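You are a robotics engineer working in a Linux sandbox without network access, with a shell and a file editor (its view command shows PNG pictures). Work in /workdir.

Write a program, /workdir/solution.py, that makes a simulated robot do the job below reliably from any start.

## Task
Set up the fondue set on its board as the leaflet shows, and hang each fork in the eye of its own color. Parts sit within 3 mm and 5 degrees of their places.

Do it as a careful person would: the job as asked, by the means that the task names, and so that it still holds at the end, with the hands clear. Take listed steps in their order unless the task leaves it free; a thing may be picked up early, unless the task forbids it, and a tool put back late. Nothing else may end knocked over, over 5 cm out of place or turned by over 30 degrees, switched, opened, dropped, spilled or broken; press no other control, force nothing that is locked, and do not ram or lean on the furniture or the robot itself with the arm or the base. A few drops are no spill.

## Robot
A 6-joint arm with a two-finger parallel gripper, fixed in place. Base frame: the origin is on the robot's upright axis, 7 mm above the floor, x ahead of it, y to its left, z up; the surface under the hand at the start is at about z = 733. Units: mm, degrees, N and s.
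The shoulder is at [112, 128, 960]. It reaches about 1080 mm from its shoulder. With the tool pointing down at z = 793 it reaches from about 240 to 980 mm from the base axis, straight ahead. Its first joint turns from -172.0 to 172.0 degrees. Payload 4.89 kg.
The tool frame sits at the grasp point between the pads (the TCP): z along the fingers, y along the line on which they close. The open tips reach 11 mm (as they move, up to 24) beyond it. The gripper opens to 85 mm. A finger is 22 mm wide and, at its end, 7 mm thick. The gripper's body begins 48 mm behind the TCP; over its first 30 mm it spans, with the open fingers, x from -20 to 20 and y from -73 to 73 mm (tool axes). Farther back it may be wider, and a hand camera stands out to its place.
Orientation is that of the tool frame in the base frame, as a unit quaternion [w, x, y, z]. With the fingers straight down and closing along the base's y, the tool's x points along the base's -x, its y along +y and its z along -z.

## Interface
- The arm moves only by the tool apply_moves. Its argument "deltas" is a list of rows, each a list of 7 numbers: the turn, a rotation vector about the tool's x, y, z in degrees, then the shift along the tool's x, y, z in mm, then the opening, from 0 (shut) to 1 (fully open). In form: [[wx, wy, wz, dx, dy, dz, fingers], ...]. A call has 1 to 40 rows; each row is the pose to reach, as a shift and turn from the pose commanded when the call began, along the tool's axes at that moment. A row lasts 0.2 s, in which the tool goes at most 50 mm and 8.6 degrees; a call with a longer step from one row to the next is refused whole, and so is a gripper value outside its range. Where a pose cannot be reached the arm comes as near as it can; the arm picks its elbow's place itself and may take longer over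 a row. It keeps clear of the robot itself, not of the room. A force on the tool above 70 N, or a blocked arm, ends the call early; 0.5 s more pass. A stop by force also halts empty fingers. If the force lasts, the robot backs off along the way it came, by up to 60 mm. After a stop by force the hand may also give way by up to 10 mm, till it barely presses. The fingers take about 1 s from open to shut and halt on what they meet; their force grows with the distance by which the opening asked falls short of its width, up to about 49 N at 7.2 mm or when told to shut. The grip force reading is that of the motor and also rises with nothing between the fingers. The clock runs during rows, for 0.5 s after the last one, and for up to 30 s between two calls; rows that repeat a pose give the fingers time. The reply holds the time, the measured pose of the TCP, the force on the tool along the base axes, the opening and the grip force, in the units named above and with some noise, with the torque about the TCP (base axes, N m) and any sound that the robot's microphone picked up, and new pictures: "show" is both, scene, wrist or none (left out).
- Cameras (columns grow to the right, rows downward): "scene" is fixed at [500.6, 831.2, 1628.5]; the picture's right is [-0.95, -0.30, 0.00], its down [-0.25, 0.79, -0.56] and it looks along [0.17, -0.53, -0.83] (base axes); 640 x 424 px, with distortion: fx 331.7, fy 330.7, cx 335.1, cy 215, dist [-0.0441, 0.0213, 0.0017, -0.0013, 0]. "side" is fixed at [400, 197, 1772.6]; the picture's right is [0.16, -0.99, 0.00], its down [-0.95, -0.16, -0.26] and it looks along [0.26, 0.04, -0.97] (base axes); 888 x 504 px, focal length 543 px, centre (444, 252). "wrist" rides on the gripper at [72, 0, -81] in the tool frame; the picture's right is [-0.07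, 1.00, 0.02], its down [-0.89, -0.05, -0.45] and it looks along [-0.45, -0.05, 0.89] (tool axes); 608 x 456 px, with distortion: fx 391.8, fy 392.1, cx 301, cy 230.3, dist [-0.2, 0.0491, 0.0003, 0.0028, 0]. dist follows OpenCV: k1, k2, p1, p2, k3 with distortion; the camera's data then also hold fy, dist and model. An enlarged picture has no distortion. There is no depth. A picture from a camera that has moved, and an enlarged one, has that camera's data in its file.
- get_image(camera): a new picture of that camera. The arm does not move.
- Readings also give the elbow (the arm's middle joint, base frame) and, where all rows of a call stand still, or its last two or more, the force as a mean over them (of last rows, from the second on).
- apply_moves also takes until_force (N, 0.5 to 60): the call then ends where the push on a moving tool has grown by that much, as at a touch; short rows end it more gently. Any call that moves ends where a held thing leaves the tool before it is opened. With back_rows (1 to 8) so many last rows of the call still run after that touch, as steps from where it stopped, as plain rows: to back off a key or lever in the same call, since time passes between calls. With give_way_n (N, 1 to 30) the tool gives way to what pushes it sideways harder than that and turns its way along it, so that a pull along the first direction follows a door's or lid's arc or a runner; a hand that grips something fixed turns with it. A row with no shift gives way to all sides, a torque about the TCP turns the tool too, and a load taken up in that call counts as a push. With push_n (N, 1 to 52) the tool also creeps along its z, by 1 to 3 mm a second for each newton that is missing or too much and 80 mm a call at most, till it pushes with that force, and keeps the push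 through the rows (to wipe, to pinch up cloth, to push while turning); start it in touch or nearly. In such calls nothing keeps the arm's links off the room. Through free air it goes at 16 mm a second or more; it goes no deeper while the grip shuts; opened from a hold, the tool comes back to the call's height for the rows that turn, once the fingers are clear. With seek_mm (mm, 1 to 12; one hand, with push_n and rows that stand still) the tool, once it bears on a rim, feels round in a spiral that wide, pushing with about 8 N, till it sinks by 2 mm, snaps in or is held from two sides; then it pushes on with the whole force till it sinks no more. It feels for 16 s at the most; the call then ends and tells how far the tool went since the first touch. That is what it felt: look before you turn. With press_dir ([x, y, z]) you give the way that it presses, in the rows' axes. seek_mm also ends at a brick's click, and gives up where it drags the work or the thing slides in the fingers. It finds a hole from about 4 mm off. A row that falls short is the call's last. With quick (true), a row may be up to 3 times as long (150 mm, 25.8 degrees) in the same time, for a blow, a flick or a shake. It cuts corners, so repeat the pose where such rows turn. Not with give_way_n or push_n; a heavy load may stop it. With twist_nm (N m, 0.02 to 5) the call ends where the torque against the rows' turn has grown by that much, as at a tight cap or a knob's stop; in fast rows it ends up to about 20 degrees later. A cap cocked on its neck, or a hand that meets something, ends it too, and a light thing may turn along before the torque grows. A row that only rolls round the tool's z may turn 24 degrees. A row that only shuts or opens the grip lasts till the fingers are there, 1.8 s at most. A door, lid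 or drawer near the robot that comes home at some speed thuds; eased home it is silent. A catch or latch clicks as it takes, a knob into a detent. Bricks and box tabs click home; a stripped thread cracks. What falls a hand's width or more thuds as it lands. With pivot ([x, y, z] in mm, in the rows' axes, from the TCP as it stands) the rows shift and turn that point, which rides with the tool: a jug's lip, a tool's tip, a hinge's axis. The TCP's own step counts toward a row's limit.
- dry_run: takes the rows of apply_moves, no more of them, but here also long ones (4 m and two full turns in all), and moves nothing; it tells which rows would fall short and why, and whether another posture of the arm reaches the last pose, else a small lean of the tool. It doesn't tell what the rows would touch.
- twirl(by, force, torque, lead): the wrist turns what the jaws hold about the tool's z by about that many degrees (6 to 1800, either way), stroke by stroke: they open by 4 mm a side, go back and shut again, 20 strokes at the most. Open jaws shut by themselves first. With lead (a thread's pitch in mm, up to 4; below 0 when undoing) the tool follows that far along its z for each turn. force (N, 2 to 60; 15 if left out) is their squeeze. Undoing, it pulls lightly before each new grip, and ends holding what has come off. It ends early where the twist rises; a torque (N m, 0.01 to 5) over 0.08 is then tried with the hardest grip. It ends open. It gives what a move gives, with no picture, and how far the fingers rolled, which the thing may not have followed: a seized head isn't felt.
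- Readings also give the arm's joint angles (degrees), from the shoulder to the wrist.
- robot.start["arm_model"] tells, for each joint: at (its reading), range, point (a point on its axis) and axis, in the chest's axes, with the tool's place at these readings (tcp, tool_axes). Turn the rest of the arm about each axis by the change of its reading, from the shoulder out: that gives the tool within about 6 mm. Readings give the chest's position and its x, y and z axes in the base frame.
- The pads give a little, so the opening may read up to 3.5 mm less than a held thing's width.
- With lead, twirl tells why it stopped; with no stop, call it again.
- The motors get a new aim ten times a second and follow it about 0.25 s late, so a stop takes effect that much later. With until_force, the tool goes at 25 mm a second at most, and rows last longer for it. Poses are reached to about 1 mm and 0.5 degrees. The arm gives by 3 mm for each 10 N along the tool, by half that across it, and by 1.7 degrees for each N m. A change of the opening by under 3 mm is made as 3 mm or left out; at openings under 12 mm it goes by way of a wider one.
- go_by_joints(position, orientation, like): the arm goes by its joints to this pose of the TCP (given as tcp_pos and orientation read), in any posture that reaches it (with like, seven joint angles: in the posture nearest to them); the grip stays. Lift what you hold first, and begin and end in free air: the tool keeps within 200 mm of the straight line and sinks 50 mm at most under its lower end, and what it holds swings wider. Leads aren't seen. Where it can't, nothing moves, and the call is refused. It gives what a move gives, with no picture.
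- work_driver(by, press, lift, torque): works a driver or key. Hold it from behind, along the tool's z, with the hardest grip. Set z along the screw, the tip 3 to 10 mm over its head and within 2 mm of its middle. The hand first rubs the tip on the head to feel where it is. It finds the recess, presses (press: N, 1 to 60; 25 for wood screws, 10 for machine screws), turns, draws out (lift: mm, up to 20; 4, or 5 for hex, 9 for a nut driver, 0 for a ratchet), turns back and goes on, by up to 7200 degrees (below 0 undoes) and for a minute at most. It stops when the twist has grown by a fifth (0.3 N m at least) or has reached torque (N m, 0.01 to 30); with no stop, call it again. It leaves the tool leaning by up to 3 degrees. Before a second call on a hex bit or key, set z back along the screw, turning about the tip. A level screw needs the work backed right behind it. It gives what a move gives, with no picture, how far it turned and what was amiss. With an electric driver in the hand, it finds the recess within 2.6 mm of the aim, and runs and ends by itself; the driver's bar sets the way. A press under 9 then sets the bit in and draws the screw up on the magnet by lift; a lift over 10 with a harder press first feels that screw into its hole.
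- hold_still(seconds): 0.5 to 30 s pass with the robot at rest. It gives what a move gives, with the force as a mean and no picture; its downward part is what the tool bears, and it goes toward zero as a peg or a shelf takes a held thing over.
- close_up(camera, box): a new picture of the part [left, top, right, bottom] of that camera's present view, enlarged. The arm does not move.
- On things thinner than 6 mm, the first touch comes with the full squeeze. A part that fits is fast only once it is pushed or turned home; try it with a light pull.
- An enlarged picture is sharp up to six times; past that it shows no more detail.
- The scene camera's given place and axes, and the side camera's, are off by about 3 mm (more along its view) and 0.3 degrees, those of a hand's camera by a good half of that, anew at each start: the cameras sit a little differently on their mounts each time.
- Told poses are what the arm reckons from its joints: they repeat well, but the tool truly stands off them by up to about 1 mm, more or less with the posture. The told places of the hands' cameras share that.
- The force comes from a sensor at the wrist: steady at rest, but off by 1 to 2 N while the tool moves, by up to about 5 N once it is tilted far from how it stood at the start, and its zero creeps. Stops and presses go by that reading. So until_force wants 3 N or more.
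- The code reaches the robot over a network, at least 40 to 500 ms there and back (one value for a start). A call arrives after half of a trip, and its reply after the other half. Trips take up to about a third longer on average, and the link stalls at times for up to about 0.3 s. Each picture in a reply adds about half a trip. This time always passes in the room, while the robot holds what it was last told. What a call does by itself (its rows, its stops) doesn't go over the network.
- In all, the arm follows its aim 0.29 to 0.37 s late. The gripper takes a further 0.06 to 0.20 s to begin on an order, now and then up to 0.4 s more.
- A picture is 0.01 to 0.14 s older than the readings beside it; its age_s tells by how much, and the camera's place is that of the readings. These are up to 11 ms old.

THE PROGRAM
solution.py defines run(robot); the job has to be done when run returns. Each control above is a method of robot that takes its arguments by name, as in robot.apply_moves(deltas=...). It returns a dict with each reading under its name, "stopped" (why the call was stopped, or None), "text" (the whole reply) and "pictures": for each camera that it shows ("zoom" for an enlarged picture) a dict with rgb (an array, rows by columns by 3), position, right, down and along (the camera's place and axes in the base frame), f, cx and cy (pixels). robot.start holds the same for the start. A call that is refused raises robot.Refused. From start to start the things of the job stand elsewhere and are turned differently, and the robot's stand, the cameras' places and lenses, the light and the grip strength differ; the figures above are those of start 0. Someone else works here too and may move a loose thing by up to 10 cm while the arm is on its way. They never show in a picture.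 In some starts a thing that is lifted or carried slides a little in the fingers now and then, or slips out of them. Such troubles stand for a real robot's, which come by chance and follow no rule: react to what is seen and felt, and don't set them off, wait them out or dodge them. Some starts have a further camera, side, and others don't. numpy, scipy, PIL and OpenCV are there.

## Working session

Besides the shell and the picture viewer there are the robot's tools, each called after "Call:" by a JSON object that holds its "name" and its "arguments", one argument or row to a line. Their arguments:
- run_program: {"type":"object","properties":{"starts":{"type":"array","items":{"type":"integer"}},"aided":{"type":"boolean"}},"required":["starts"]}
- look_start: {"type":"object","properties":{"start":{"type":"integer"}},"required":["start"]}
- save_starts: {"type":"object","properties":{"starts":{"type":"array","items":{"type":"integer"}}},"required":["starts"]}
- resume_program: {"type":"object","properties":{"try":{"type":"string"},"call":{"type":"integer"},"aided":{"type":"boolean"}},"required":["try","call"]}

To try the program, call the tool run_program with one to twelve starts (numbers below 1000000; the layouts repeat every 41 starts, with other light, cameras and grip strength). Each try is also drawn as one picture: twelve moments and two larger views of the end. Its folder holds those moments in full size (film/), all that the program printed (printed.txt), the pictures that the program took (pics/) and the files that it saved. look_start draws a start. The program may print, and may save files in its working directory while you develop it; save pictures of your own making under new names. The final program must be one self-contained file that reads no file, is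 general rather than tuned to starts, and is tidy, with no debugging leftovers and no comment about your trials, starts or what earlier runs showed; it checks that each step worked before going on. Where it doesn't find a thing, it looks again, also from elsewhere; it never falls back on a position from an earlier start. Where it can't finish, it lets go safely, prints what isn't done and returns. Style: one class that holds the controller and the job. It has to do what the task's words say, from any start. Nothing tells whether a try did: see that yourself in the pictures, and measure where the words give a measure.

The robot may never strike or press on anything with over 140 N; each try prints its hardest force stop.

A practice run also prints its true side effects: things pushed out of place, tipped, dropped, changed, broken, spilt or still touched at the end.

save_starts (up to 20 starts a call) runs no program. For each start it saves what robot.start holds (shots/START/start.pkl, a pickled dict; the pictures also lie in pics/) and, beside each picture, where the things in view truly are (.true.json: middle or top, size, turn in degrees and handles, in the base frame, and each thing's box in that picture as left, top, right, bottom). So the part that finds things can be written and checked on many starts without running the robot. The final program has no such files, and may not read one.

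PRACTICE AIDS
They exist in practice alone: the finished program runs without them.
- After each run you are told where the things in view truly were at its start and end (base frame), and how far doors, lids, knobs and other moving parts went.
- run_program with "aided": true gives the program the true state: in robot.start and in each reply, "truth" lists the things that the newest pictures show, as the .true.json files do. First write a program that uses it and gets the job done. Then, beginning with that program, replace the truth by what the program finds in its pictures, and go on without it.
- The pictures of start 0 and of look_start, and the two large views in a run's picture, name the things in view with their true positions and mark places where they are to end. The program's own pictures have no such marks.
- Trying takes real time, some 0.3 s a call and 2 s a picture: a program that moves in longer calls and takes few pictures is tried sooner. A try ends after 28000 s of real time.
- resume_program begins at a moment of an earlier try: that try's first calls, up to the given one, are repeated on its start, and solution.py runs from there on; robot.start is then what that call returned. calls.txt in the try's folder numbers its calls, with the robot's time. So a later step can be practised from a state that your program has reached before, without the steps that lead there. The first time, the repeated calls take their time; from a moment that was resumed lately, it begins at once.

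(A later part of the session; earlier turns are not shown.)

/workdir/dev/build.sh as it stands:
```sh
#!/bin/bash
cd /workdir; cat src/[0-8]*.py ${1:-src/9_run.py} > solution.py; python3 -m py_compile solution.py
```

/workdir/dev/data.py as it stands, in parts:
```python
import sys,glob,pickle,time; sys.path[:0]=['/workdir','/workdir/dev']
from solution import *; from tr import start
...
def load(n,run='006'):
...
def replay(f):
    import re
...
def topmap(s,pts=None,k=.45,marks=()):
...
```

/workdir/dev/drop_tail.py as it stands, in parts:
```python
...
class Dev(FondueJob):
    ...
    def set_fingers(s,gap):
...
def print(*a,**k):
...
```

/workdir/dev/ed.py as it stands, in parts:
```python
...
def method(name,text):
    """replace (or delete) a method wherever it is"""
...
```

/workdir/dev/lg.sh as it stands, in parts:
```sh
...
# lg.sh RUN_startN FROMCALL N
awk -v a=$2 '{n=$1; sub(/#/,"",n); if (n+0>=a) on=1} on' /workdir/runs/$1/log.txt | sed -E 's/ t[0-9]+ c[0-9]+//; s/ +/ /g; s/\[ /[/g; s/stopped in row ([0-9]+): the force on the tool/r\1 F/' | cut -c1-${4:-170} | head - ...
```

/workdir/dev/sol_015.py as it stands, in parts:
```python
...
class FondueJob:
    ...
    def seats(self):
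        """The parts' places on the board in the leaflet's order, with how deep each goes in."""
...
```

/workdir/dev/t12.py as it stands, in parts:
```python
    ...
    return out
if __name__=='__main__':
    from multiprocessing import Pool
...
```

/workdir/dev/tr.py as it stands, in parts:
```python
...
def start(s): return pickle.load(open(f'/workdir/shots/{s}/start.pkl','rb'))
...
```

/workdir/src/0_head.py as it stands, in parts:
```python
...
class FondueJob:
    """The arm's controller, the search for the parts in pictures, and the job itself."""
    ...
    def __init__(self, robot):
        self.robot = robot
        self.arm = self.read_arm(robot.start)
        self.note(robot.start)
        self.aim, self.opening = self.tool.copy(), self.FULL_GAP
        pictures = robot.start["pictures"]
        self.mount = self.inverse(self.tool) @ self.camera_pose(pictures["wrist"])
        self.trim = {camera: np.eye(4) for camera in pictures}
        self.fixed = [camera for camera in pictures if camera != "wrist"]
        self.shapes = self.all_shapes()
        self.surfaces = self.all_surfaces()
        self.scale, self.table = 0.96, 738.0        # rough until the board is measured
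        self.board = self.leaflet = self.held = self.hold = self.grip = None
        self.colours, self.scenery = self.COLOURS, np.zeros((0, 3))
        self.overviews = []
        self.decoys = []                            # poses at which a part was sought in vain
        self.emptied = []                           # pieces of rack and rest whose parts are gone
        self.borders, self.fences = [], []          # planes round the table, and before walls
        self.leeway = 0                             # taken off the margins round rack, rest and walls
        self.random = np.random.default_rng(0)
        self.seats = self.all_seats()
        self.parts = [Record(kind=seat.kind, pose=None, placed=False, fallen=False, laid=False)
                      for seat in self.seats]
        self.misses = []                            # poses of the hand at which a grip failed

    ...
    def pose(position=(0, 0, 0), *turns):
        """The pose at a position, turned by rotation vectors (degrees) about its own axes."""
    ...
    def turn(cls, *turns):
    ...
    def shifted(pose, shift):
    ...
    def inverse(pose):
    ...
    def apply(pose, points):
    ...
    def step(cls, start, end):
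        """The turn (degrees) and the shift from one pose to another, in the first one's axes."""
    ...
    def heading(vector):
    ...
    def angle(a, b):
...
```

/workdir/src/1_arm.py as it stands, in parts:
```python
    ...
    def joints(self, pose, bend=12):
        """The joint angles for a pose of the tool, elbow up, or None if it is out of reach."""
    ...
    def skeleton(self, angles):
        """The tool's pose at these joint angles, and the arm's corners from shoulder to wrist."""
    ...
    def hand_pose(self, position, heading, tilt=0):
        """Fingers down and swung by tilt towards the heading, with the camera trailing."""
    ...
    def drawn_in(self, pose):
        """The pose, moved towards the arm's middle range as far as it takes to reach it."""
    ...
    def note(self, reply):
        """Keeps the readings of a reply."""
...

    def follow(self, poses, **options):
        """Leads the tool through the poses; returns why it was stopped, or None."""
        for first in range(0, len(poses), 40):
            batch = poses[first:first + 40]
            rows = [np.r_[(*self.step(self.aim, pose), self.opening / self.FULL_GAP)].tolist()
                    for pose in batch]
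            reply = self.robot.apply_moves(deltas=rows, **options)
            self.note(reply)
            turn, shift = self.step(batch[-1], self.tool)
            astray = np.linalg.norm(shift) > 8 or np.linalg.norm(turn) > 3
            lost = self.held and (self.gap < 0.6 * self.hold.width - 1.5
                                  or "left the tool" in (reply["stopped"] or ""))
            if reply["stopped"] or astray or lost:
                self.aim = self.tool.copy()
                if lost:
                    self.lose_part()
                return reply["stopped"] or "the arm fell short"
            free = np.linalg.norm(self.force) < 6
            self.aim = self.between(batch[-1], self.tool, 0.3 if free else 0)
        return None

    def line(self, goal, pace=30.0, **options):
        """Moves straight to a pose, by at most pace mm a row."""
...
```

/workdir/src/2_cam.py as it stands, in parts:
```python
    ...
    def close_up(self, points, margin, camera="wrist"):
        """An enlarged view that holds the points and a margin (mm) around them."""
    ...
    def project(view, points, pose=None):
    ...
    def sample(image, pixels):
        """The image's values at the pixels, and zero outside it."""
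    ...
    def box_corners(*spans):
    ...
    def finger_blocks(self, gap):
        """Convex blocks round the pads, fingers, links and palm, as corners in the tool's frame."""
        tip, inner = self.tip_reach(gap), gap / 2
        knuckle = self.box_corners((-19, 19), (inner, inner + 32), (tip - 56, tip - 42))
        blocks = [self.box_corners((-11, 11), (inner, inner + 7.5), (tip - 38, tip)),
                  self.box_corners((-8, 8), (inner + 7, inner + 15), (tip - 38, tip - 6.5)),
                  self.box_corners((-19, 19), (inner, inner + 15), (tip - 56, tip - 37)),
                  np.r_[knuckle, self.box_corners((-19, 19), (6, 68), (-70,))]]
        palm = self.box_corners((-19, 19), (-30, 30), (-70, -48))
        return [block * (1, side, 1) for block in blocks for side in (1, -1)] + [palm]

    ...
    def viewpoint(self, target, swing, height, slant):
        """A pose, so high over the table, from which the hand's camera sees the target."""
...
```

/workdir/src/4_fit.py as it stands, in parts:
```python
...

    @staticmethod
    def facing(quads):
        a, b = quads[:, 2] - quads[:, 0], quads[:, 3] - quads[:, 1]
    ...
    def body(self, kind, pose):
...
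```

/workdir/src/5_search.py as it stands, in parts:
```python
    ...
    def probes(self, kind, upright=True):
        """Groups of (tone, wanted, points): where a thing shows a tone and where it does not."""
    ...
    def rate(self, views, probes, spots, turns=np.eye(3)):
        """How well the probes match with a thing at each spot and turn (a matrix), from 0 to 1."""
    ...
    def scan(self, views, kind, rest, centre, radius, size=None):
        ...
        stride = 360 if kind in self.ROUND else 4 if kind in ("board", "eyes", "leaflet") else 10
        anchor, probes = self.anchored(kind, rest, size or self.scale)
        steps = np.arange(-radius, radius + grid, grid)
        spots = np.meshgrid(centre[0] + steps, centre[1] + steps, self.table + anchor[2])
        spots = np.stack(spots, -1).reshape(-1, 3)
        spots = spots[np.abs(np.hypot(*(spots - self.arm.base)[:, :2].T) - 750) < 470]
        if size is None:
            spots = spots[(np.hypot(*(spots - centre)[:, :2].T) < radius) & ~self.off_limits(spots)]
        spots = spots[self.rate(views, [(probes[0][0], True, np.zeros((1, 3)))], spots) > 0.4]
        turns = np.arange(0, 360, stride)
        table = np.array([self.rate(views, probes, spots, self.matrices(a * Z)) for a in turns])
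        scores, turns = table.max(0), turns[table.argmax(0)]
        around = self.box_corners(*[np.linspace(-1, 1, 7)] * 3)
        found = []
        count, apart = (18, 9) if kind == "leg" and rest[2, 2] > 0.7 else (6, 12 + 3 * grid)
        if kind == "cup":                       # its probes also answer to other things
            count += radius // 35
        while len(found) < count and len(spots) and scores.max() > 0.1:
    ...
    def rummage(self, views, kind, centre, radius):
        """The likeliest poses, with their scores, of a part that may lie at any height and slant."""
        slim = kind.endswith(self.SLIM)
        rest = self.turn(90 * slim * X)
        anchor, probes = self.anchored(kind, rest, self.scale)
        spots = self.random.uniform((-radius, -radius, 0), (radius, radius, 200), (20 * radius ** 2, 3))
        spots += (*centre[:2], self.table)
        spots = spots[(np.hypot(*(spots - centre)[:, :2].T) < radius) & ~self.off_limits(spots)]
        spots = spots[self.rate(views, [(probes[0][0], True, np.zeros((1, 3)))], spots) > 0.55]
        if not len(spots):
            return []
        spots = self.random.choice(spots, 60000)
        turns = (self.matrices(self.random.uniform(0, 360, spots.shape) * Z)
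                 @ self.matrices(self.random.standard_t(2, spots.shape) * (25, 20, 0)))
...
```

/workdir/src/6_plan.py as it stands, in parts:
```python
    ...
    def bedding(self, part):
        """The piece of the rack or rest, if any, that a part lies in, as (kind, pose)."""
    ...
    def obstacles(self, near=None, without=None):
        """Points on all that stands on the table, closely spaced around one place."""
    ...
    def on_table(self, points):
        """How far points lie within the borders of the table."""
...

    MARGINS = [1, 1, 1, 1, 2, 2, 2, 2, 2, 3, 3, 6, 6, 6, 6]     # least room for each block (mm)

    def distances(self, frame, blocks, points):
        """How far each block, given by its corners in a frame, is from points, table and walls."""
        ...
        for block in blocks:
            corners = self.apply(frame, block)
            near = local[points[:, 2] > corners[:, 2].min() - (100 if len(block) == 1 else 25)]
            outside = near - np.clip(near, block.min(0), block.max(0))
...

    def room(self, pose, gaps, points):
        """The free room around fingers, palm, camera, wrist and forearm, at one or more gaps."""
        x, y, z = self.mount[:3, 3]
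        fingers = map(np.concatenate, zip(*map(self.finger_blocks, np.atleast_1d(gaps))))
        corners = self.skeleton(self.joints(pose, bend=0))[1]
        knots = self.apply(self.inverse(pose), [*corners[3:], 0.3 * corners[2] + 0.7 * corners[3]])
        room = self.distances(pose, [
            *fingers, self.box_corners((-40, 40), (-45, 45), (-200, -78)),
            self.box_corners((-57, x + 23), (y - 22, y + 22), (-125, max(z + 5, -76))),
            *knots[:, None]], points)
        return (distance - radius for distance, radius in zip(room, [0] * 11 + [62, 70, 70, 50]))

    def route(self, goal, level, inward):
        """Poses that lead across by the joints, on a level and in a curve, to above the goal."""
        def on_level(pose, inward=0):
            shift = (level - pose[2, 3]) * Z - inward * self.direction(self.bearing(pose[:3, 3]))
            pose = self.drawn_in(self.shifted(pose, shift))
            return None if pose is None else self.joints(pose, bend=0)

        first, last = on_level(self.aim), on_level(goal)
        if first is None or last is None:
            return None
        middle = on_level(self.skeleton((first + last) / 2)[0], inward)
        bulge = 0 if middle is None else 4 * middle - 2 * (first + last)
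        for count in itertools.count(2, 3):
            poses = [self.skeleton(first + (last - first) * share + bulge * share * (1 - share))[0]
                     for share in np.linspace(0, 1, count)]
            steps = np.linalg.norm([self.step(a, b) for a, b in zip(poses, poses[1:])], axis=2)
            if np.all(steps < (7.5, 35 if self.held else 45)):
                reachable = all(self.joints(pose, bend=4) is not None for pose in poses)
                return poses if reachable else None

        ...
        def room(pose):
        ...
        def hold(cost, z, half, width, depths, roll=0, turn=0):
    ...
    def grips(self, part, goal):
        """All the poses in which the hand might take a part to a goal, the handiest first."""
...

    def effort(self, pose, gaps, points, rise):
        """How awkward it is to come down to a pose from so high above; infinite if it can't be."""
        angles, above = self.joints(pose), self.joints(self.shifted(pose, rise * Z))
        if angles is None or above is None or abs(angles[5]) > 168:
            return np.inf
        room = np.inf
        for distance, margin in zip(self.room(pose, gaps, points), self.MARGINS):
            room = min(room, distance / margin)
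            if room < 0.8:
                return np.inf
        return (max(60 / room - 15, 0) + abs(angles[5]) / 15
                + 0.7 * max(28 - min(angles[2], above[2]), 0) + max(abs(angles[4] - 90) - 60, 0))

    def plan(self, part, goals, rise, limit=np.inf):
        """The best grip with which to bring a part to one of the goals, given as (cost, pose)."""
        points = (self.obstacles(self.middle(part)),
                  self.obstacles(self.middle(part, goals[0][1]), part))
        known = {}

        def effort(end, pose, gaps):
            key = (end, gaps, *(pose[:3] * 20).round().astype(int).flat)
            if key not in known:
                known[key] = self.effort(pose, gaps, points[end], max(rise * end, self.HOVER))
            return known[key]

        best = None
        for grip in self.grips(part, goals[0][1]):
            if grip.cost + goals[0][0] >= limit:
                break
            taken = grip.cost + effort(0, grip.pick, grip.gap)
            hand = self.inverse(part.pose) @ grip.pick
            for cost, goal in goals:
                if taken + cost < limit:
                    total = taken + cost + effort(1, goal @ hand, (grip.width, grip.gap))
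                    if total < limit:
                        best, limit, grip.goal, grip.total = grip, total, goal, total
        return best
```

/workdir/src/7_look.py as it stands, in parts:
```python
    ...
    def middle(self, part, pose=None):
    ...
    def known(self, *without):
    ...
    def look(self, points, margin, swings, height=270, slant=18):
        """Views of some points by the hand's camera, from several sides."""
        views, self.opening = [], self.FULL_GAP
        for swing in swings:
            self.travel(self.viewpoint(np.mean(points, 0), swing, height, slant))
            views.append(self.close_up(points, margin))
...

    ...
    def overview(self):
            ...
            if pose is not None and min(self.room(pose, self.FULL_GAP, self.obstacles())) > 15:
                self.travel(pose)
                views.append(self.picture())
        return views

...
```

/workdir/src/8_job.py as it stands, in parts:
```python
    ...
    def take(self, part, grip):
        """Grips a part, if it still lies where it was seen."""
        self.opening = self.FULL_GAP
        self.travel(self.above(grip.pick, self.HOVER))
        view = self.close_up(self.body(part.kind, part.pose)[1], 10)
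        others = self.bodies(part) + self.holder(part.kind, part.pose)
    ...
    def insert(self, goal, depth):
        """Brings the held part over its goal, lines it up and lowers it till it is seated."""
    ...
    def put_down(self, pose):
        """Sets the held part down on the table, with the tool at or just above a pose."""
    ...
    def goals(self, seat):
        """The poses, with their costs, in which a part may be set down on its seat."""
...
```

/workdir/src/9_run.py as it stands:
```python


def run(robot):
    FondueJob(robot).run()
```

View /workdir/v/a.jpg

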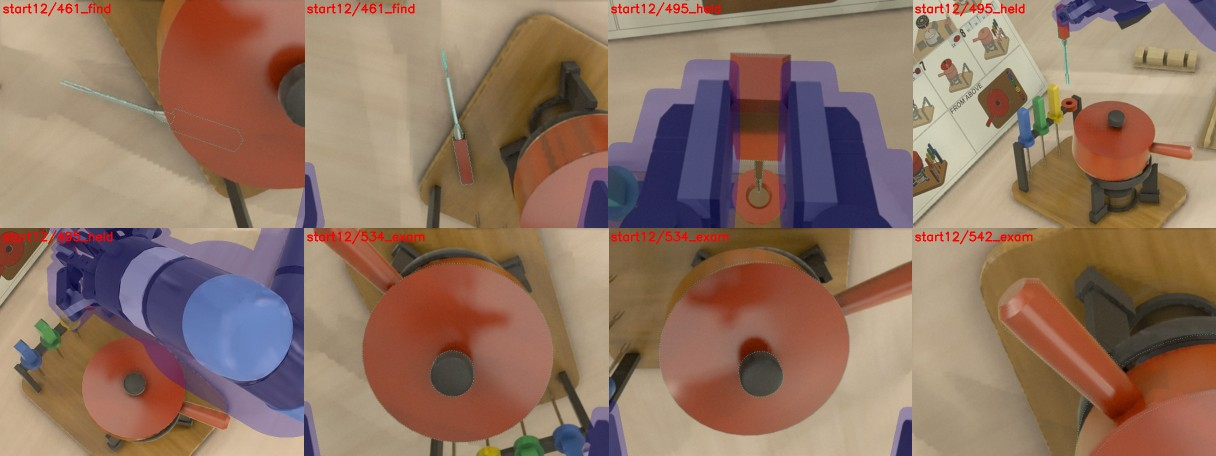

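```bash
cd /workdir && export OMP_NUM_THREADS=1 OPENBLAS_NUM_THREADS=1 && cat > dev/sim.py <<'E'
from data import *
def dry(s,limit=15,only=None):
    """lets the job's moves run without a robot, printing tight spots"""
    def follow(poses,**o):
        pts=s.obstacles(s.aim[:3,3],s.held) if only is None else np.concatenate([s.apply(p.pose,s.surfaces[p.kind]*s.scale) for p in s.known() if p.kind in only]); worst=(1e9,)
        for i,P in enumerate(poses):
            if not s.held: s.gap+=np.clip(s.opening-s.gap,-17,17)
            f,s.fences,t,s.table=s.fences,[],s.table,0
            r=list(s.room(P,s.gap,pts))
            if s.held: r+=list(s.distances(P@s.grip,[s.shapes[s.held.kind].corners*s.scale],pts))
            s.fences,s.table=f,t
            worst=min(worst,(min(r),int(np.argmin(r)),i,(P[:3,3]-s.table*Z).round().tolist(),round(s.gap)))
        if worst[0]<limit: print('  ',sys._getframe(1).f_code.co_name,sys._getframe(2).f_code.co_name,len(poses),'room %.1f block %d row %d at %s gap %s'%worst)
        s.aim=poses[-1].copy(); s.tool=s.aim.copy()
    s.follow=follow; s.close_up=lambda *a:None
E
cat > /tmp/a.py <<'E'
import sys; sys.path.insert(0,'/workdir/dev')
from sim import *
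s,V,d=replay('020_start12/468_take*.pkl'); dry(s,60,('pot','lid')); p=s.held
s.put_down(s.hold.goal@s.inverse(s.grip)); s.look(s.body(p.kind,p.pose)[1],40,(-60,0,60),slant=26)
E
python3 /tmp/a.py
```

```text
   line rise 4 room 0.0 block 6 row 3 at [830.0, 121.0, 87.0] gap 3
   travel put_down 23 room 0.0 block 6 row 0 at [830.0, 121.0, 108.0] gap 3
   line put_down 16 room 0.0 block 7 row 0 at [683.0, 259.0, 63.0] gap 3
   set_fingers release 3 room 8.2 block 9 row 0 at [683.0, 259.0, 28.0] gap 17
   line rise 5 room 0.0 block 7 row 2 at [683.0, 259.0, 61.0] gap 17
   travel look 27 room 0.0 block 7 row 0 at [683.0, 259.0, 106.0] gap 34
```

```bash
cd /workdir && export OMP_NUM_THREADS=1 OPENBLAS_NUM_THREADS=1 && cat > /tmp/a.py <<'E'
import sys; sys.path.insert(0,'/workdir/dev')
from t11 import *
s,V,d=replay('020_start26/102_find*.pkl'); p=[p for p in s.parts if p.kind=='cover'][0]; seat=s.seats[1]; goals=s.goals(seat)
print(s.apply(s.inverse(s.board),p.pose[:3,3]),s.apply(s.inverse(s.leaflet.pose),p.pose[:3,3]),s.mount[:3,3],s.arm)
pts=s.obstacles(s.middle(p)); R=[]
for g in s.grips(p,goals[0][1]):
    a=s.joints(g.pick,bend=3)
    if a is not None and g.gap<g.width+9:
        r=np.array(list(s.room(g.pick,g.gap,pts))); R.append(((r/s.MARGINS).min(),r.round(),round(s.heading(-g.pick[:,0])),round(s.angle(g.pick[:3,2],-Z)),a[[2,4,5]].round()))
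for r in sorted(R,key=lambda r:-r[0])[:8]: print(*r)
cv2.imwrite('/workdir/v/a.jpg',topmap(s,k=1.3)[150:800,500:1300])
E
python3 /tmp/a.py
```

```text
[165.88  52.96   0.  ] [ 54.37 -55.73   0.  ] [ 75.4    0.08 -84.7 ] namespace(base=array([ 60.,   0., 960.]), upper=np.float64(425.0433711929212), fore=np.float64(392.0353104724514), offset=np.float64(99.95560751236091), hand=np.float64(242.09038), aside=np.float64(134.04785796497103), limits=array([[-170.,  170.],
       [ -95.,  112.],
       [   2.,  164.],
       [ -66.,  273.],
       [-170.,  170.],
       [-175.,  175.]]))
0.0 [  4.   4.  11.  11.  45.  45.  35.  17.  27.   0.   0. 179. 182. 145. 209.] 0 10 [10. 92. 10.]
0.0 [  4.   4.  11.  11.  41.  41.  31.  32.  31.   6.   0. 178. 182. 141. 212.] 15 10 [13. 89. -5.]
0.0 [  4.   4.  11.  11.  32.  34.  27.  24.  27.   3.   0. 178. 183. 135. 212.] 30 10 [ 12.  86. -20.]
0.0 [  4.   4.  11.  11.  22.  30.  15.  16.  22.   0.   0. 174. 185. 128. 207.] 45 10 [  6.  84. -36.]
0.0 [  4.   4.  11.  11.  45.  45.  17.  35.  27.   0.   0. 179. 182. 145. 209.] 180 10 [  10.   92. -170.]
0.0 [  4.   4.  11.  11.  34.  32.  24.  27.  27.   3.   0. 178. 183. 135. 212.] -150 10 [ 12.  86. 160.]
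0.0 [  4.   4.  11.  11.  30.  22.  16.  15.  22.   0.   0. 174. 185. 128. 207.] -135 10 [  6.  84. 144.]
0.0 [  4.   4.  12.  12.  26.  43.   7.  45.  18.   0.  12. 184. 176. 160. 204.] 150 15 [  11.  100. -138.]
```

View /workdir/v/a.jpg

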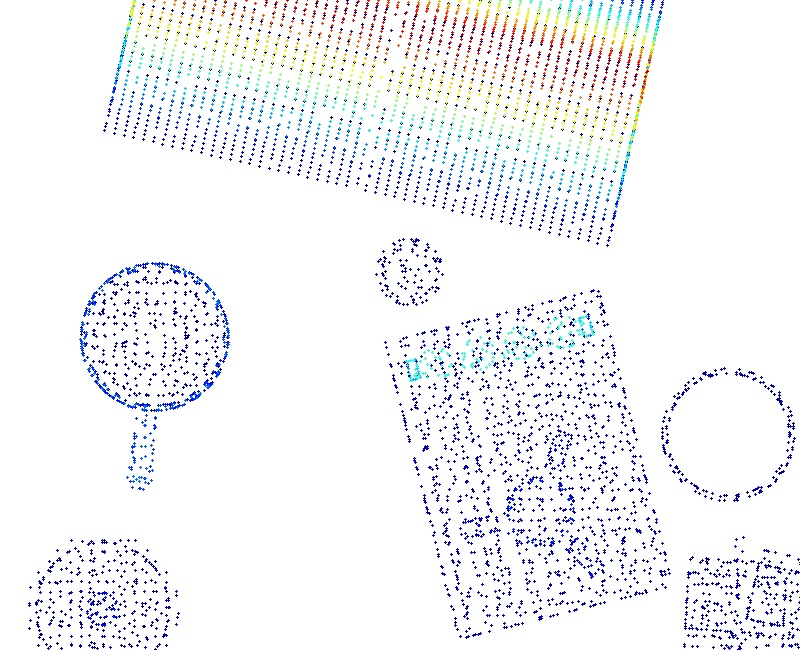

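```bash
cd /workdir && cat > dev/hand_tail.py <<'E'

def run(robot):
    import pickle, resource
    print([resource.getrlimit(r) for r in (resource.RLIMIT_AS, resource.RLIMIT_DATA, resource.RLIMIT_CPU)])
    s=FondueJob(robot); out=[]
    cam=np.array(robot.start['pictures']['scene']['position'])
    spot=np.array([560.,330,1200]); h=s.heading(cam-spot)
    for head,tilt,roll,gap in ((h-90,0,-38,85),(h-90,0,-38,0),(h-180,38,0,0),(h-180,38,0,60)):
        P=s.hand_pose(spot,head,-tilt)@s.turn(roll*X)
        q=Rotation.from_matrix(P[:3,:3]).as_quat()
        try: s.note(robot.go_by_joints(position=spot.tolist(),orientation=np.r_[q[3],q[:3]].tolist()))
        except robot.Refused as e: print(e); continue
        s.aim=s.tool.copy(); s.set_fingers(gap)
        v=s.close_up(s.apply(s.tool,[[0,0,10],[0,0,-220]]),25,'scene'); out.append((v,s.tool,s.gap,s.mount))
    pickle.dump(out,open('hand.pkl','wb'))
E
dev/build.sh dev/hand_tail.py
```

```text
(no output)
```

Call:
{"name": "run_program", "arguments": {
  "starts": [0],
  "aided": true
}}

```text
start 0: the program ran to its end; ended at 19 s after 12 calls; force stops 0; side effects: none; picture: runs/021_start0/film.png
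truly, at the start (base frame, mm): fondue board middle [712.0, 311.0, 788.0], turned 66.0 degrees; burner cup middle [517.0, 378.0, 746.0], turned -168.0 degrees; burner cover middle [536.0, 231.0, 741.0], turned 95.0 degrees; stand leg middle [742.0, -100.0, 775.0], turned 122.0 degrees; stand leg middle [780.0, -88.0, 775.0], turned 124.0 degrees; stand leg middle [811.0, -66.0, 775.0], turned 124.0 degrees; stand ring middle [871.0, 49.0, 740.0], turned -106.0 degrees; fondue pot middle [566.0, 660.0, 763.0], turned -172.0 degrees; pot lid middle [748.0, 589.0, 751.0], turned 85.0 degrees; green fondue fork middle [621.0, 83.0, 752.0], turned -103.0 degrees; red fondue fork middle [632.0, 143.0, 752.0], turned -95.0 degrees; blue fondue fork middle [600.0, -7.0, 752.0], turned -103.0 degrees; yellow fondue fork middle [607.0, 50.0, 752.0], turned -113.0 degrees; fork rest middle [596.0, 65.0, 742.0], turned -103.0 degrees; leg rack middle [780.0, -88.0, 743.0], turned 34.0 degrees
truly, at the end (base frame, mm): fondue board middle [712.0, 311.0, 788.0], turned 66.0 degrees; burner cup middle [517.0, 378.0, 746.0], turned -168.0 degrees; burner cover middle [536.0, 231.0, 741.0], turned 95.0 degrees; stand leg middle [742.0, -100.0, 775.0], turned 122.0 degrees; stand leg middle [780.0, -88.0, 775.0], turned 124.0 degrees; stand leg middle [811.0, -66.0, 775.0], turned 124.0 degrees; stand ring middle [871.0, 49.0, 740.0], turned -106.0 degrees; fondue pot middle [566.0, 660.0, 763.0], turned -172.0 degrees; pot lid middle [748.0, 589.0, 751.0], turned 85.0 degrees; green fondue fork middle [621.0, 83.0, 752.0], turned -103.0 degrees; red fondue fork middle [632.0, 143.0, 752.0], turned -95.0 degrees; blue fondue fork middle [600.0, -7.0, 752.0], turned -103.0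 degrees; yellow fondue fork middle [607.0, 50.0, 752.0], turned -113.0 degrees
[(-1, -1), (-1, -1), (-1, -1)]
```

```bash
cd /workdir && dev/build.sh dev/off_tail.py && cat > /tmp/a.py <<'E'
import sys; sys.path.insert(0,'/workdir/dev')
from data import *
s=FondueJob(Record(start=start(0))); o=[]
for v,T,gap,m in pickle.load(open('/workdir/runs/021_start0/hand.pkl','rb')):
    e=s.apply(s.inverse(T),v.pose[:3,3]); print(e); ax=X if abs(e[1])>abs(e[0]) else Y
    G=np.arange(-240,30,.5)[:,None,None]*Z+np.arange(-110,110,.5)[None,:,None]*ax
    I=s.sample(v.rgb,s.project(v,s.apply(T,G)))[...,::-1]; I=(255*(I/255)**.55).astype(np.uint8).copy()
    I[::40,::4]=(0,0,255); I[::4,20::40]=(0,0,255); I[480,:]=(255,0,0); I[:,220]=(255,0,0); o.append(I)
cv2.imwrite('/workdir/v/a.jpg',np.hstack(o[1:]))
E
python3 /tmp/a.py
```

```text
[  0.4  661.38 -27.68]
[  0.4  661.38 -27.68]
[661.15   0.22 -29.99]
[661.15   0.22 -29.99]
```

View /workdir/v/a.jpg

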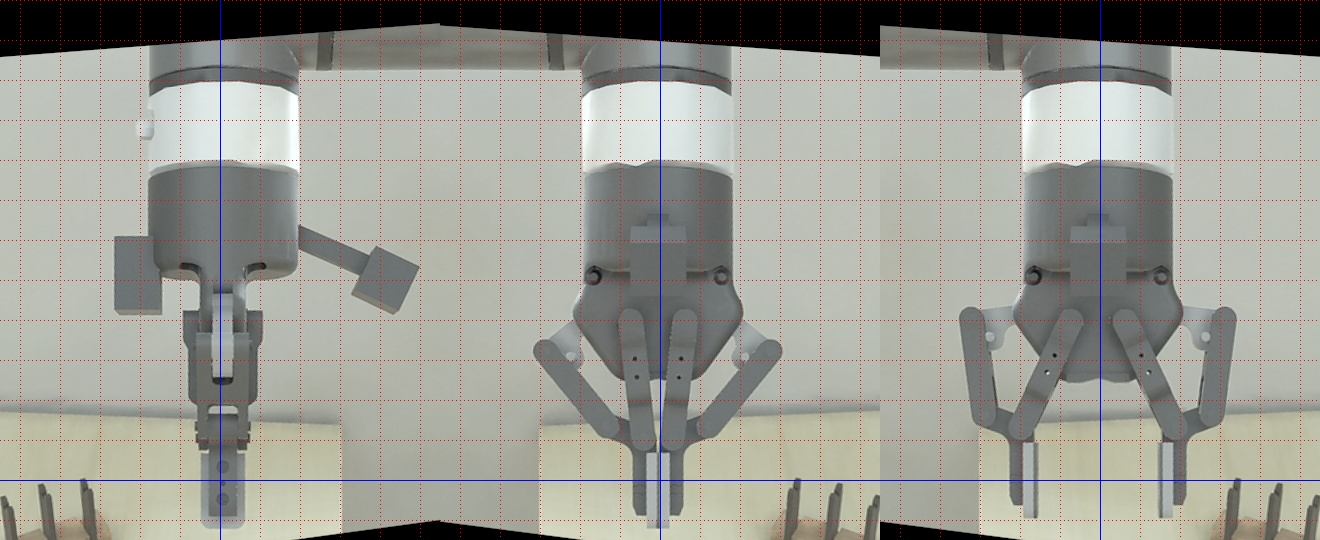

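```bash
cd /workdir && export OMP_NUM_THREADS=1 OPENBLAS_NUM_THREADS=1 && cp -r src dev/src_020 && python3 - <<'E'
import sys; sys.path.insert(0,'dev'); from ed import *
# memory
sub('5','''        spots = spots[self.rate(views, [(probes[0][0], True, np.zeros((1, 3)))], spots) > 0.4]
''','''        spots = self.showing(views, probes[0][0], spots, 0.4)
''')
sub('5','''        spots = spots[self.rate(views, [(probes[0][0], True, np.zeros((1, 3)))], spots) > 0.55]
''','''        spots = self.showing(views, probes[0][0], spots, 0.55)
''')
sub('5','''    @staticmethod
    def matrices(turns):''','''    def showing(self, views, tone, spots, least):
        """The spots at which the views show a tone."""
        return np.concatenate([some[self.rate(views, [(tone, True, np.zeros((1, 3)))], some) > least]
                               for some in np.array_split(spots, len(spots) // 50000 + 1)])

    @staticmethod
    def matrices(turns):''')
# hand
sub('2','''self.box_corners((-19, 19), (6, 68), (-70,))]]
        palm = self.box_corners((-19, 19), (-30, 30), (-70, -48))''','''self.box_corners((-19, 19), (6, 63 + gap / 8), (-62, -88))]]
        palm = self.box_corners((-19, 19), (-30, 30), (-88, -48))''')
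sub('6','''    MARGINS = [1, 1, 1, 1, 2, 2, 2, 2, 2, 3, 3, 6, 6, 6, 6]     # least room for each block (mm)
''','''    MARGINS = [1, 1, 1, 1, 2, 2, 2, 2, 2, 5, 4, 6, 6, 6, 6]     # least room for each block (mm)
''')
method('room','''
    def room(self, pose, gaps, points):
        """The free room around fingers, palm, camera, wrist and forearm, at one or more gaps."""
        x, y, z = self.mount[:3, 3]
        fingers = map(np.concatenate, zip(*map(self.finger_blocks, np.atleast_1d(gaps))))
        camera = self.box_corners((-57, x + 27), (y - 18, y + 18), (-128, max(z + 3, -80)))
        corners = self.skeleton(self.joints(pose, bend=0))[1]
        knots = self.apply(self.inverse(pose), [*corners[3:], 0.3 * corners[2] + 0.7 * corners[3]])
        room = self.distances(pose, [*fingers, camera, np.outer((-200, -115), Z), *knots[:, None]],
                              points)
        return (distance - radius for distance, radius in zip(room, [0] * 10 + [41, 62, 70, 70, 50]))

    def ease(self, pose, gaps, points):
        """The least room around the hand and arm, counted in margins; zero if it is too little."""
        least = np.inf
        for distance, margin in zip(self.room(pose, gaps, points), self.MARGINS):
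            least = min(least, distance / margin)
            if least < 0.8:
                return 0
        return least

    def climb(self, pose, level):
        """Poses that lead from a pose up to a level, drawn in where they are out of reach."""
        heights = np.linspace(0, level - pose[2, 3], int(abs(level - pose[2, 3]) / 22) + 2)
        poses = (self.drawn_in(self.shifted(pose, height * Z)) for height in heights[1:])
        return [pose for pose in poses if pose is not None]

    def open_above(self, pose, gaps, points):
        """Whether the hand can come down to a pose, and go up from it, without meeting anything."""
        return all(self.ease(step, gaps, points) for step in self.climb(pose, pose[2, 3] + 170))
''')
sub('6','(100 if len(block) == 1 else 25)','(100 if len(block) < 3 else 25)')
method('travel','''
    def travel(self, goal, gap=None):
        """Goes up, across and down to a pose, as low as there is room for the hand and its load.

        Empty fingers take on a new gap on their way across.
        """
        points, gap = self.obstacles(without=self.held), self.opening if gap is None else gap

        def room(pose):
            least = min(self.room(pose, (self.gap, max(gap, self.gap * bool(self.held))), points))
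            if self.held:
                load = self.shapes[self.held.kind].corners * self.scale
                least = min(least, *self.distances(pose @ self.grip, [load], points))
            return least

        lowest, best = max(self.aim[2, 3], goal[2, 3]), (np.inf, 0, None)
        levels = np.arange(lowest, max(lowest + 1, self.table + 420), 25)
        for level, inward in itertools.product(levels, (0, 60, -60, 120)):
            cost = (level - lowest) / 15 + abs(inward) / 60
            poses = cost < best[0] and self.route(goal, level, inward)
            least = min(map(room, poses)) if poses else 0
            if least > 3:
                cost += max(22 - least, 0) ** 2 / 8
                if self.held:
                    inside = self.on_table(np.array(poses)[:, :3, 3])
                    cost += np.maximum(min(*inside[[0, -1]], 120) - inside, 0).max() / 10
                best = min(best, (cost, level, poses), key=lambda way: way[0])
        _, level, poses = best
        if poses is None:
            raise RuntimeError("there is no free way for the arm")
        up = self.climb(self.aim, level)
        way = up + poses + self.climb(goal, level)[::-1] + [goal]
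        gaps, self.opening = [self.opening] * len(up), gap
        stopped = self.follow(way, gaps)
        if stopped:
            if "blocked" in stopped:
                reached = np.argmin([np.linalg.norm((pose - self.tool)[:3, 3]) for pose in way])
                self.line(way[max(reached - 1, 0)]) or self.follow(way[:reached][::-1])
                self.fences = [(normal, offset - 15) for normal, offset in self.fences]
            raise RuntimeError(stopped)
''')
sub('1','''    def follow(self, poses, **options):
        """Leads the tool through the poses; returns why it was stopped, or None."""
        for first in range(0, len(poses), 40):
            batch = poses[first:first + 40]
            rows = [np.r_[(*self.step(self.aim, pose), self.opening / self.FULL_GAP)].tolist()
                    for pose in batch]
''','''    def follow(self, poses, first_gaps=(), **options):
        """Leads the tool through the poses; returns why it was stopped, or None."""
        gaps = itertools.chain(first_gaps, itertools.repeat(self.opening))
        for first in range(0, len(poses), 40):
            batch = poses[first:first + 40]
            rows = [np.r_[(*self.step(self.aim, pose), gap / self.FULL_GAP)].tolist()
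                    for pose, gap in zip(batch, gaps)]
''')
method('effort','''
    def effort(self, pose, gaps, points, rise):
        """How awkward it is to come down to a pose from so high above; infinite if it can't be."""
        angles, above = self.joints(pose), self.joints(self.shifted(pose, rise * Z))
        if angles is None or above is None or abs(angles[5]) > 168:
            return np.inf
        ease = self.ease(pose, gaps, points)
        return ((max(60 / ease - 15, 0) if ease else np.inf) + abs(angles[5]) / 15
                + 0.7 * max(28 - min(angles[2], above[2]), 0) + max(abs(angles[4] - 90) - 60, 0))

    def covered(self, part):
        """Whether a part would catch on something if it were lifted."""
        own = self.apply(part.pose, self.surfaces[part.kind] * self.scale)
        points = self.obstacles(self.middle(part), part)
        beneath = cKDTree(own[:, :2]).query_ball_point(points[:, :2], 3)
        return sum(bool(below) and point[2] > own[below, 2].max() + 12
                   for point, below in zip(points, beneath)) > 2
''')
method('plan','''
    def plan(self, part, goals, rise, limit=np.inf):
        """The best grip with which to bring a part to one of the goals, given as (cost, pose)."""
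        points = (self.obstacles(self.middle(part)),
                  self.obstacles(self.middle(part, goals[0][1]), part))
        known = {}

        def effort(end, pose, gaps):
            key = (end, gaps, *(pose[:3] * 20).round().astype(int).flat)
            if key not in known:
                known[key] = self.effort(pose, gaps, points[end], max(rise * end, self.HOVER))
                if known[key] < limit and not self.open_above(pose, gaps, points[1]):
                    known[key] = np.inf
            return known[key]

        best = None
        for grip in [] if self.covered(part) else self.grips(part, goals[0][1]):
            if grip.cost + goals[0][0] >= limit:
                break
            taken = grip.cost + effort(0, grip.pick, grip.gap)
            hand = self.inverse(part.pose) @ grip.pick
            for cost, goal in goals:
                if taken + cost < limit:
                    total = taken + cost + effort(1, goal @ hand, (grip.width, grip.gap))
                    if total < limit:
                        best, limit, grip.goal, grip.total = grip, total, goal, total
        return best
''')
sub('7','''        views, self.opening = [], self.FULL_GAP
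        for swing in swings:
            self.travel(self.viewpoint(np.mean(points, 0), swing, height, slant))''','''        views = []
        for swing in swings:
            self.travel(self.viewpoint(np.mean(points, 0), swing, height, slant), self.FULL_GAP)''')
sub('7','''        views, self.opening = [], self.FULL_GAP
        for x, y''','''        views = []
        for x, y''')
sub('7','''                self.travel(pose)
''','''                self.travel(pose, self.FULL_GAP)
''')
sub('8','''        self.opening = self.FULL_GAP
        self.travel(self.above(grip.pick, self.HOVER))
''','''        hover, points = self.above(grip.pick, self.HOVER), self.obstacles(without=part)
        roomy = self.open_above(self.shifted(hover, -22 * Z), self.FULL_GAP + 10, points)
        self.travel(hover, self.FULL_GAP if roomy else grip.gap)
''')
E
dev/build.sh dev/off_tail.py; cat > dev/t17.py <<'E'
# replans every take of the given runs
from data import *
def one(r):
    out=r.split('/')[-1]+':'
    for f in sorted(glob.glob(r+'/*take_*.pkl')):
        s,V,d=replay(f)
        if s.held is None: continue
        part,s.held=s.held,None; old=s.hold; s.emptied=s.emptied[:len(s.emptied)-len(s.bedding(part))]
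        seat=[x for x in s.seats if x.kind==part.kind and not x.done][0]; t=time.time()
        g=s.plan(part,s.goals(seat),seat.depth*s.scale+s.POISE,120 if not part.fallen else np.inf)
        roomy=g and s.open_above(s.shifted(s.above(g.pick,55),-22*Z),95,s.obstacles(without=part))
        out+=' %s %.0f>%s%s(%.0fs)'%(part.kind[:3],old.total,g and '%.0f'%g.total,'' if roomy else '!',time.time()-t)
    return out
if __name__=='__main__':
    from multiprocessing import Pool
    cv2.setNumThreads(1)
    for l in Pool(2).imap(one,[f for g in sys.argv[1:] for f in sorted(glob.glob('/workdir/runs/'+g))]): print(l,flush=True)
E
time python3 dev/t17.py 020_start12 020_start17 020_start3 020_start18
```

```text
020_start12: cup 17>17(25s) cov 22>22(21s) leg 4>4(0s) leg 8>8(1s) leg 4>4(0s) rin 1>1(1s) pot 2>2(1s) lid 28>28(2s) blu 86>77(14s) gre 15>12(2s) yel 14>14(3s) yel 17>17(2s) red 10>10(1s) red 202>None!(1s) red 54>54(26s)
020_start17: cup 23>23(32s) cov 58>58(25s) leg 4>4(0s) leg 49>50(4s) leg 6>6(0s) rin 4>4(2s) pot 19>19(1s) lid 10>10(8s) red 75>78(5s) yel 20>20(7s) gre 25>25(6s) blu 9>9(1s)
020_start3: cup 24>25(25s) cup 24>25(26s) cov 22>22(18s) leg 15>15(1s) leg 7>7(0s) leg 14>14(0s) rin 1>1(1s) pot 4>4(1s) lid 16>20!(1s) pot 7>7(1s) lid 15>20!(1s) blu 16>13(2s) blu 18>16(3s) gre 27>27(6s) yel 13>15(3s) red 13>15(2s) lid 32>6(1s) pot 5>4(1s) lid 7>7(6s)
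020_start18: cup 17>17(23s) cov 21>21(20s) leg 7>7(0s) leg 3>3(0s) leg 3>3(0s) rin 2>2(1s) rin 2>2(1s) rin 1>1(1s) pot 5>5(2s) lid 0>0(1s) blu 48>48(9s) gre 21>22(5s) gre 2>2(0s) yel 14>14(2s) red 11>11(1s)
real	3m12.416s
user	5m54.606s
sys	0m1.040s
```

```bash
cd /workdir && export OMP_NUM_THREADS=1 OPENBLAS_NUM_THREADS=1 && python3 - <<'E'
import sys; sys.path.insert(0,'dev'); from ed import *
method('plan','''
    def plan(self, part, goals, rise, limit=np.inf):
        """The best grip with which to bring a part to one of the goals, given as (cost, pose)."""
        here = self.obstacles(self.middle(part))
        there = self.obstacles(self.middle(part, goals[0][1]), part)
        best, known = None, {}

        def recall(test, pose, gaps, *more):
            key = (test, gaps, *(pose[:3] * 20).round().astype(int).flat)
            if key not in known:
                known[key] = test(pose, gaps, *more)
            return known[key]

        for grip in [] if self.covered(part) else self.grips(part, goals[0][1]):
            if grip.cost + goals[0][0] >= limit:
                break
            taken = grip.cost + self.effort(grip.pick, grip.gap, here, self.HOVER)
            hand, gaps = self.inverse(part.pose) @ grip.pick, (grip.width, grip.gap)
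            for cost, goal in goals:
                if taken + cost >= limit:
                    break
                total = taken + cost + recall(self.effort, goal @ hand, gaps, there,
                                              max(rise, self.HOVER))
                if total < limit and all(recall(self.open_above, end, gaps, there)
                                         for end in (grip.pick, goal @ hand)):
                    best, limit, grip.goal, grip.total = grip, total - 1, goal, total
        return best
''')
E
dev/build.sh dev/off_tail.py; time python3 dev/t17.py 020_start12 020_start17; grep -E "lid|pot|SETB" runs/020_start3/log.txt | sed -E 's/ t[0-9]+ c[0-9]+//; s/ +/ /g' | grep -vE "plan|FIND" | cut -c1-140
```

```text
020_start12: cup 17>17(6s) cov 22>23(5s) leg 4>4(0s) leg 8>8(0s) leg 4>4(0s) rin 1>1(0s) pot 2>2(0s) lid 28>28(1s) blu 86>77(6s) gre 15>12(1s) yel 14>15(1s) yel 17>17(1s) red 10>10(1s) red 202>None!(1s) red 54>54(4s)
020_start17: cup 23>23(7s) cov 58>58(5s) leg 4>4(0s) leg 49>50(1s) leg 6>6(0s) rin 4>5(1s) pot 19>19(0s) lid 10>10(1s) red 75>78(2s) yel 20>20(2s) gre 25>25(1s) blu 9>9(0s)
#41 SETBACK cup: it has slipped out of the fingers
#73 held slid 0.3 [93, 93] prior err[-0. 0.2 -0.5] tilt 0.1/1 yaw 0/-5 post err[ 0.1 0. -0.3] tilt 0.1/1 yaw 0/-5
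#97 held slid 0.3 [89, 93] prior err[-0.4 0.6 0.6] tilt 0.0/0 yaw -0/-117 post err[-0.3 0.4 0.7] tilt 0.0/0 yaw -0/-117
#126 held slid 0.5 [93, 94] prior err[ 0.1 -0. 0.9] tilt 0.3/0 yaw 160/160 post err[ 0.2 -0.5 1. ] tilt 0.3/0 yaw 160/160
#153 held slid 0.7 [90, 96] prior err[ 0.1 -0.1 0.7] tilt 0.2/0 yaw 100/100 post err[ 0.5 -0.2 1.1] tilt 0.1/0 yaw 100/100
#179 held slid 0.8 [94, 97] prior err[ 0.6 0. -0.3] tilt 0.4/0 yaw 40/40 post err[ 0.6 -0.5 -0.1] tilt 0.7/0 yaw 40/40
#204 held slid 0.5 [92, 98] prior err[ 0.5 -0.3 0.3] tilt 0.2/0 yaw 0/-29 post err[ 0.5 -0.2 -0.2] tilt 0.2/0 yaw -0/-29
#231 held slid 1.6 [85, 57, 47, 48, 49, 43, 45, 45, 49, 48, 45, 44, 47, 34, 43, 42, 22, 20, 36, 37, 42, 6, 19, 15, 13, 9, 10, 9, 6, -6] prio
#239 examine pot True True [64, 69] off [ 0.5 -0.1 0.1] err[ 0. -0.5 -0.5] tilt 0.4/0 yaw 93/-86
#255 SETBACK lid: it has slipped out of the fingers
#274 examine pot False False [11, 66, 11, 69] off [-15.7 2. 6.2] err[-0.6 -0.4 1.3] tilt 9.8/11 yaw 95/-86
#295 held slid 3.6 [85, 57, 48, 48, 52, 36, 47, 46, 44, 42, 57, 56, 57, 37, 44, 42, 49, 22, 51, 54, 56, 17, 27, 25, 17, 1, 25, 24, 23, 7] pr
#299 held slid 0.7 [85, 70, 57, 57, 56, 49] prior err[-0.7 -0.2 0.2] tilt 0.1/2 yaw 90/-90 post err[-0.3 -0.2 0.3] tilt 0.1/2 yaw 90/-90
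#307 examine pot True True [64, 70] off [-0.7 -0.1 -0. ] err[-0.7 -0.2 -0.1] tilt 0.5/0 yaw 91/-89
#328 held slid 1.0 [87, 82, 69, 70, 70, 28] prior err[ 0.6 -0.1 0.8] tilt 0.3/0 yaw -15/-8 post err[ 0.1 -0.2 0.1] tilt 0.3/0 yaw -15/-8
#339 examine lid True True [95, 95] off [0.2 0.7 0.2] err[ 0.3 -0.5 0.3] tilt 0.1/0 yaw -15/-9
#354 SETBACK blue fork: it has slipped out of the fingers
#375 examine lid True True [95, 95] off [0.3 0.7 0.1] err[ 0.3 -0.5 0.2] tilt 0.2/0 yaw -15/-9
#393 held slid 1.7 [89, 34, 50, 47, 47, 40, 17, 19, 19, 17, 43, 37, 29, 27, 14, 14, 14, 14, 7, 11, 7, 11, 12, 13, 13, 12, -10, -3, -10, -11]
#400 held slid 5.1 [90, 61, 45, 44, 43, 40, 20, 17, 19, 20, 82] prior err[-2.2 1. 0.1] tilt 0.3/1 yaw 70/70 post err[ 0.1 -0. -0.3] tilt 1.8
#404 held slid 0.4 [88, 89] prior err[ 0. -0.2 -0.3] tilt 0.1/1 yaw 70/70 post err[-0.2 -0.1 -0.3] tilt 0.2/1 yaw 70/70
#432 held slid 1.3 [85, 86] prior err[-0.6 0. -0.6] tilt 0.3/0 yaw 70/70 post err[ 0.4 0.3 -0.6] tilt 0.4/0 yaw 70/70
#463 held slid 2.2 [85, 72, 76, 77, 76, 72] prior err[-0.3 0.7 0.7] tilt 0.4/0 yaw 70/70 post err[ 0.5 0.9 -1.2] tilt 0.3/0 yaw 70/70
#467 held slid 0.5 [86, 93] prior err[ 0.5 1. -1.4] tilt 0.3/0 yaw 70/70 post err[ 0.5 0.9 -0.9] tilt 0.4/0 yaw 70/70
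#495 held slid 1.2 [88, 63, 47, 52, 49, 34, 24, 25, 23, 23, 44, 14, 18, 19, 21, 20, 21, 19, 7, 5, 4, 9, -4, 19, 20, 17, 18, 18, 11, 16] prio
#527 examine lid True True [94, 95] off [0.1 0.8 0.1] err[ 0.5 -0.5 0.2] tilt 0.2/0 yaw -15/-9
#535 examine pot False False [18, 15, 5, 21] off [-2.3 -5. -3. ] err[10.7 2.6 -8.3] tilt 8.8/0 yaw 94/-77
#568 held slid 3.3 [87, 58, 59, 58, 45, 43, 57, 45, 42, 37, 58, 55, 56, 39, 42, 39, 26, 23, 56, 55, 55, 11, 25, 20, 17, 4, 21, 19, 13, 2] pr
#572 held slid 0.3 [88, 72, 60, 62, 59, 48] prior err[-0.5 0.4 0.2] tilt 0.3/1 yaw 90/-90 post err[-0.6 0.2 0.2] tilt 0.3/1 yaw 90/-90
#583 examine pot True True [65, 71] off [-0.5 -0.1 0. ] err[-0. 0.1 -0.1] tilt 0.4/0 yaw 90/-90
#601 held slid 5.0 [87, 42, 70, 69, 69, 68] prior err[ 0.6 -0.3 4.8] tilt 0.2/0 yaw -15/-10 post err[ 0.5 -0.3 -0. ] tilt 0.4/0 yaw -15/-10
#605 held slid 0.2 [87, 81, 70, 69, 69, 21] prior err[-0.6 -0.1 -0.5] tilt 0.4/0 yaw -15/-10 post err[-0.4 -0. -0.5] tilt 0.4/0 yaw -15/-10
#616 examine lid True True [95, 93] off [ 0.4 -0.1 0.1] err[ 0.5 -0.4 0.3] tilt 0.1/0 yaw -15/-10
#636 examine lid True True [95, 94] off [ 0.3 -0.2 0.1] err[ 0.5 -0.3 0.3] tilt 0.1/0 yaw -15/-10
#640 examine pot True True [54, 47] off [-0.5 -0.3 0.1] err[ 0.3 -1. 0.1] tilt 0.6/0 yaw 90/-90
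#641 SETBACK The fondue set is set up.
real	0m27.953s
user	0m48.508s
sys	0m0.378s
```

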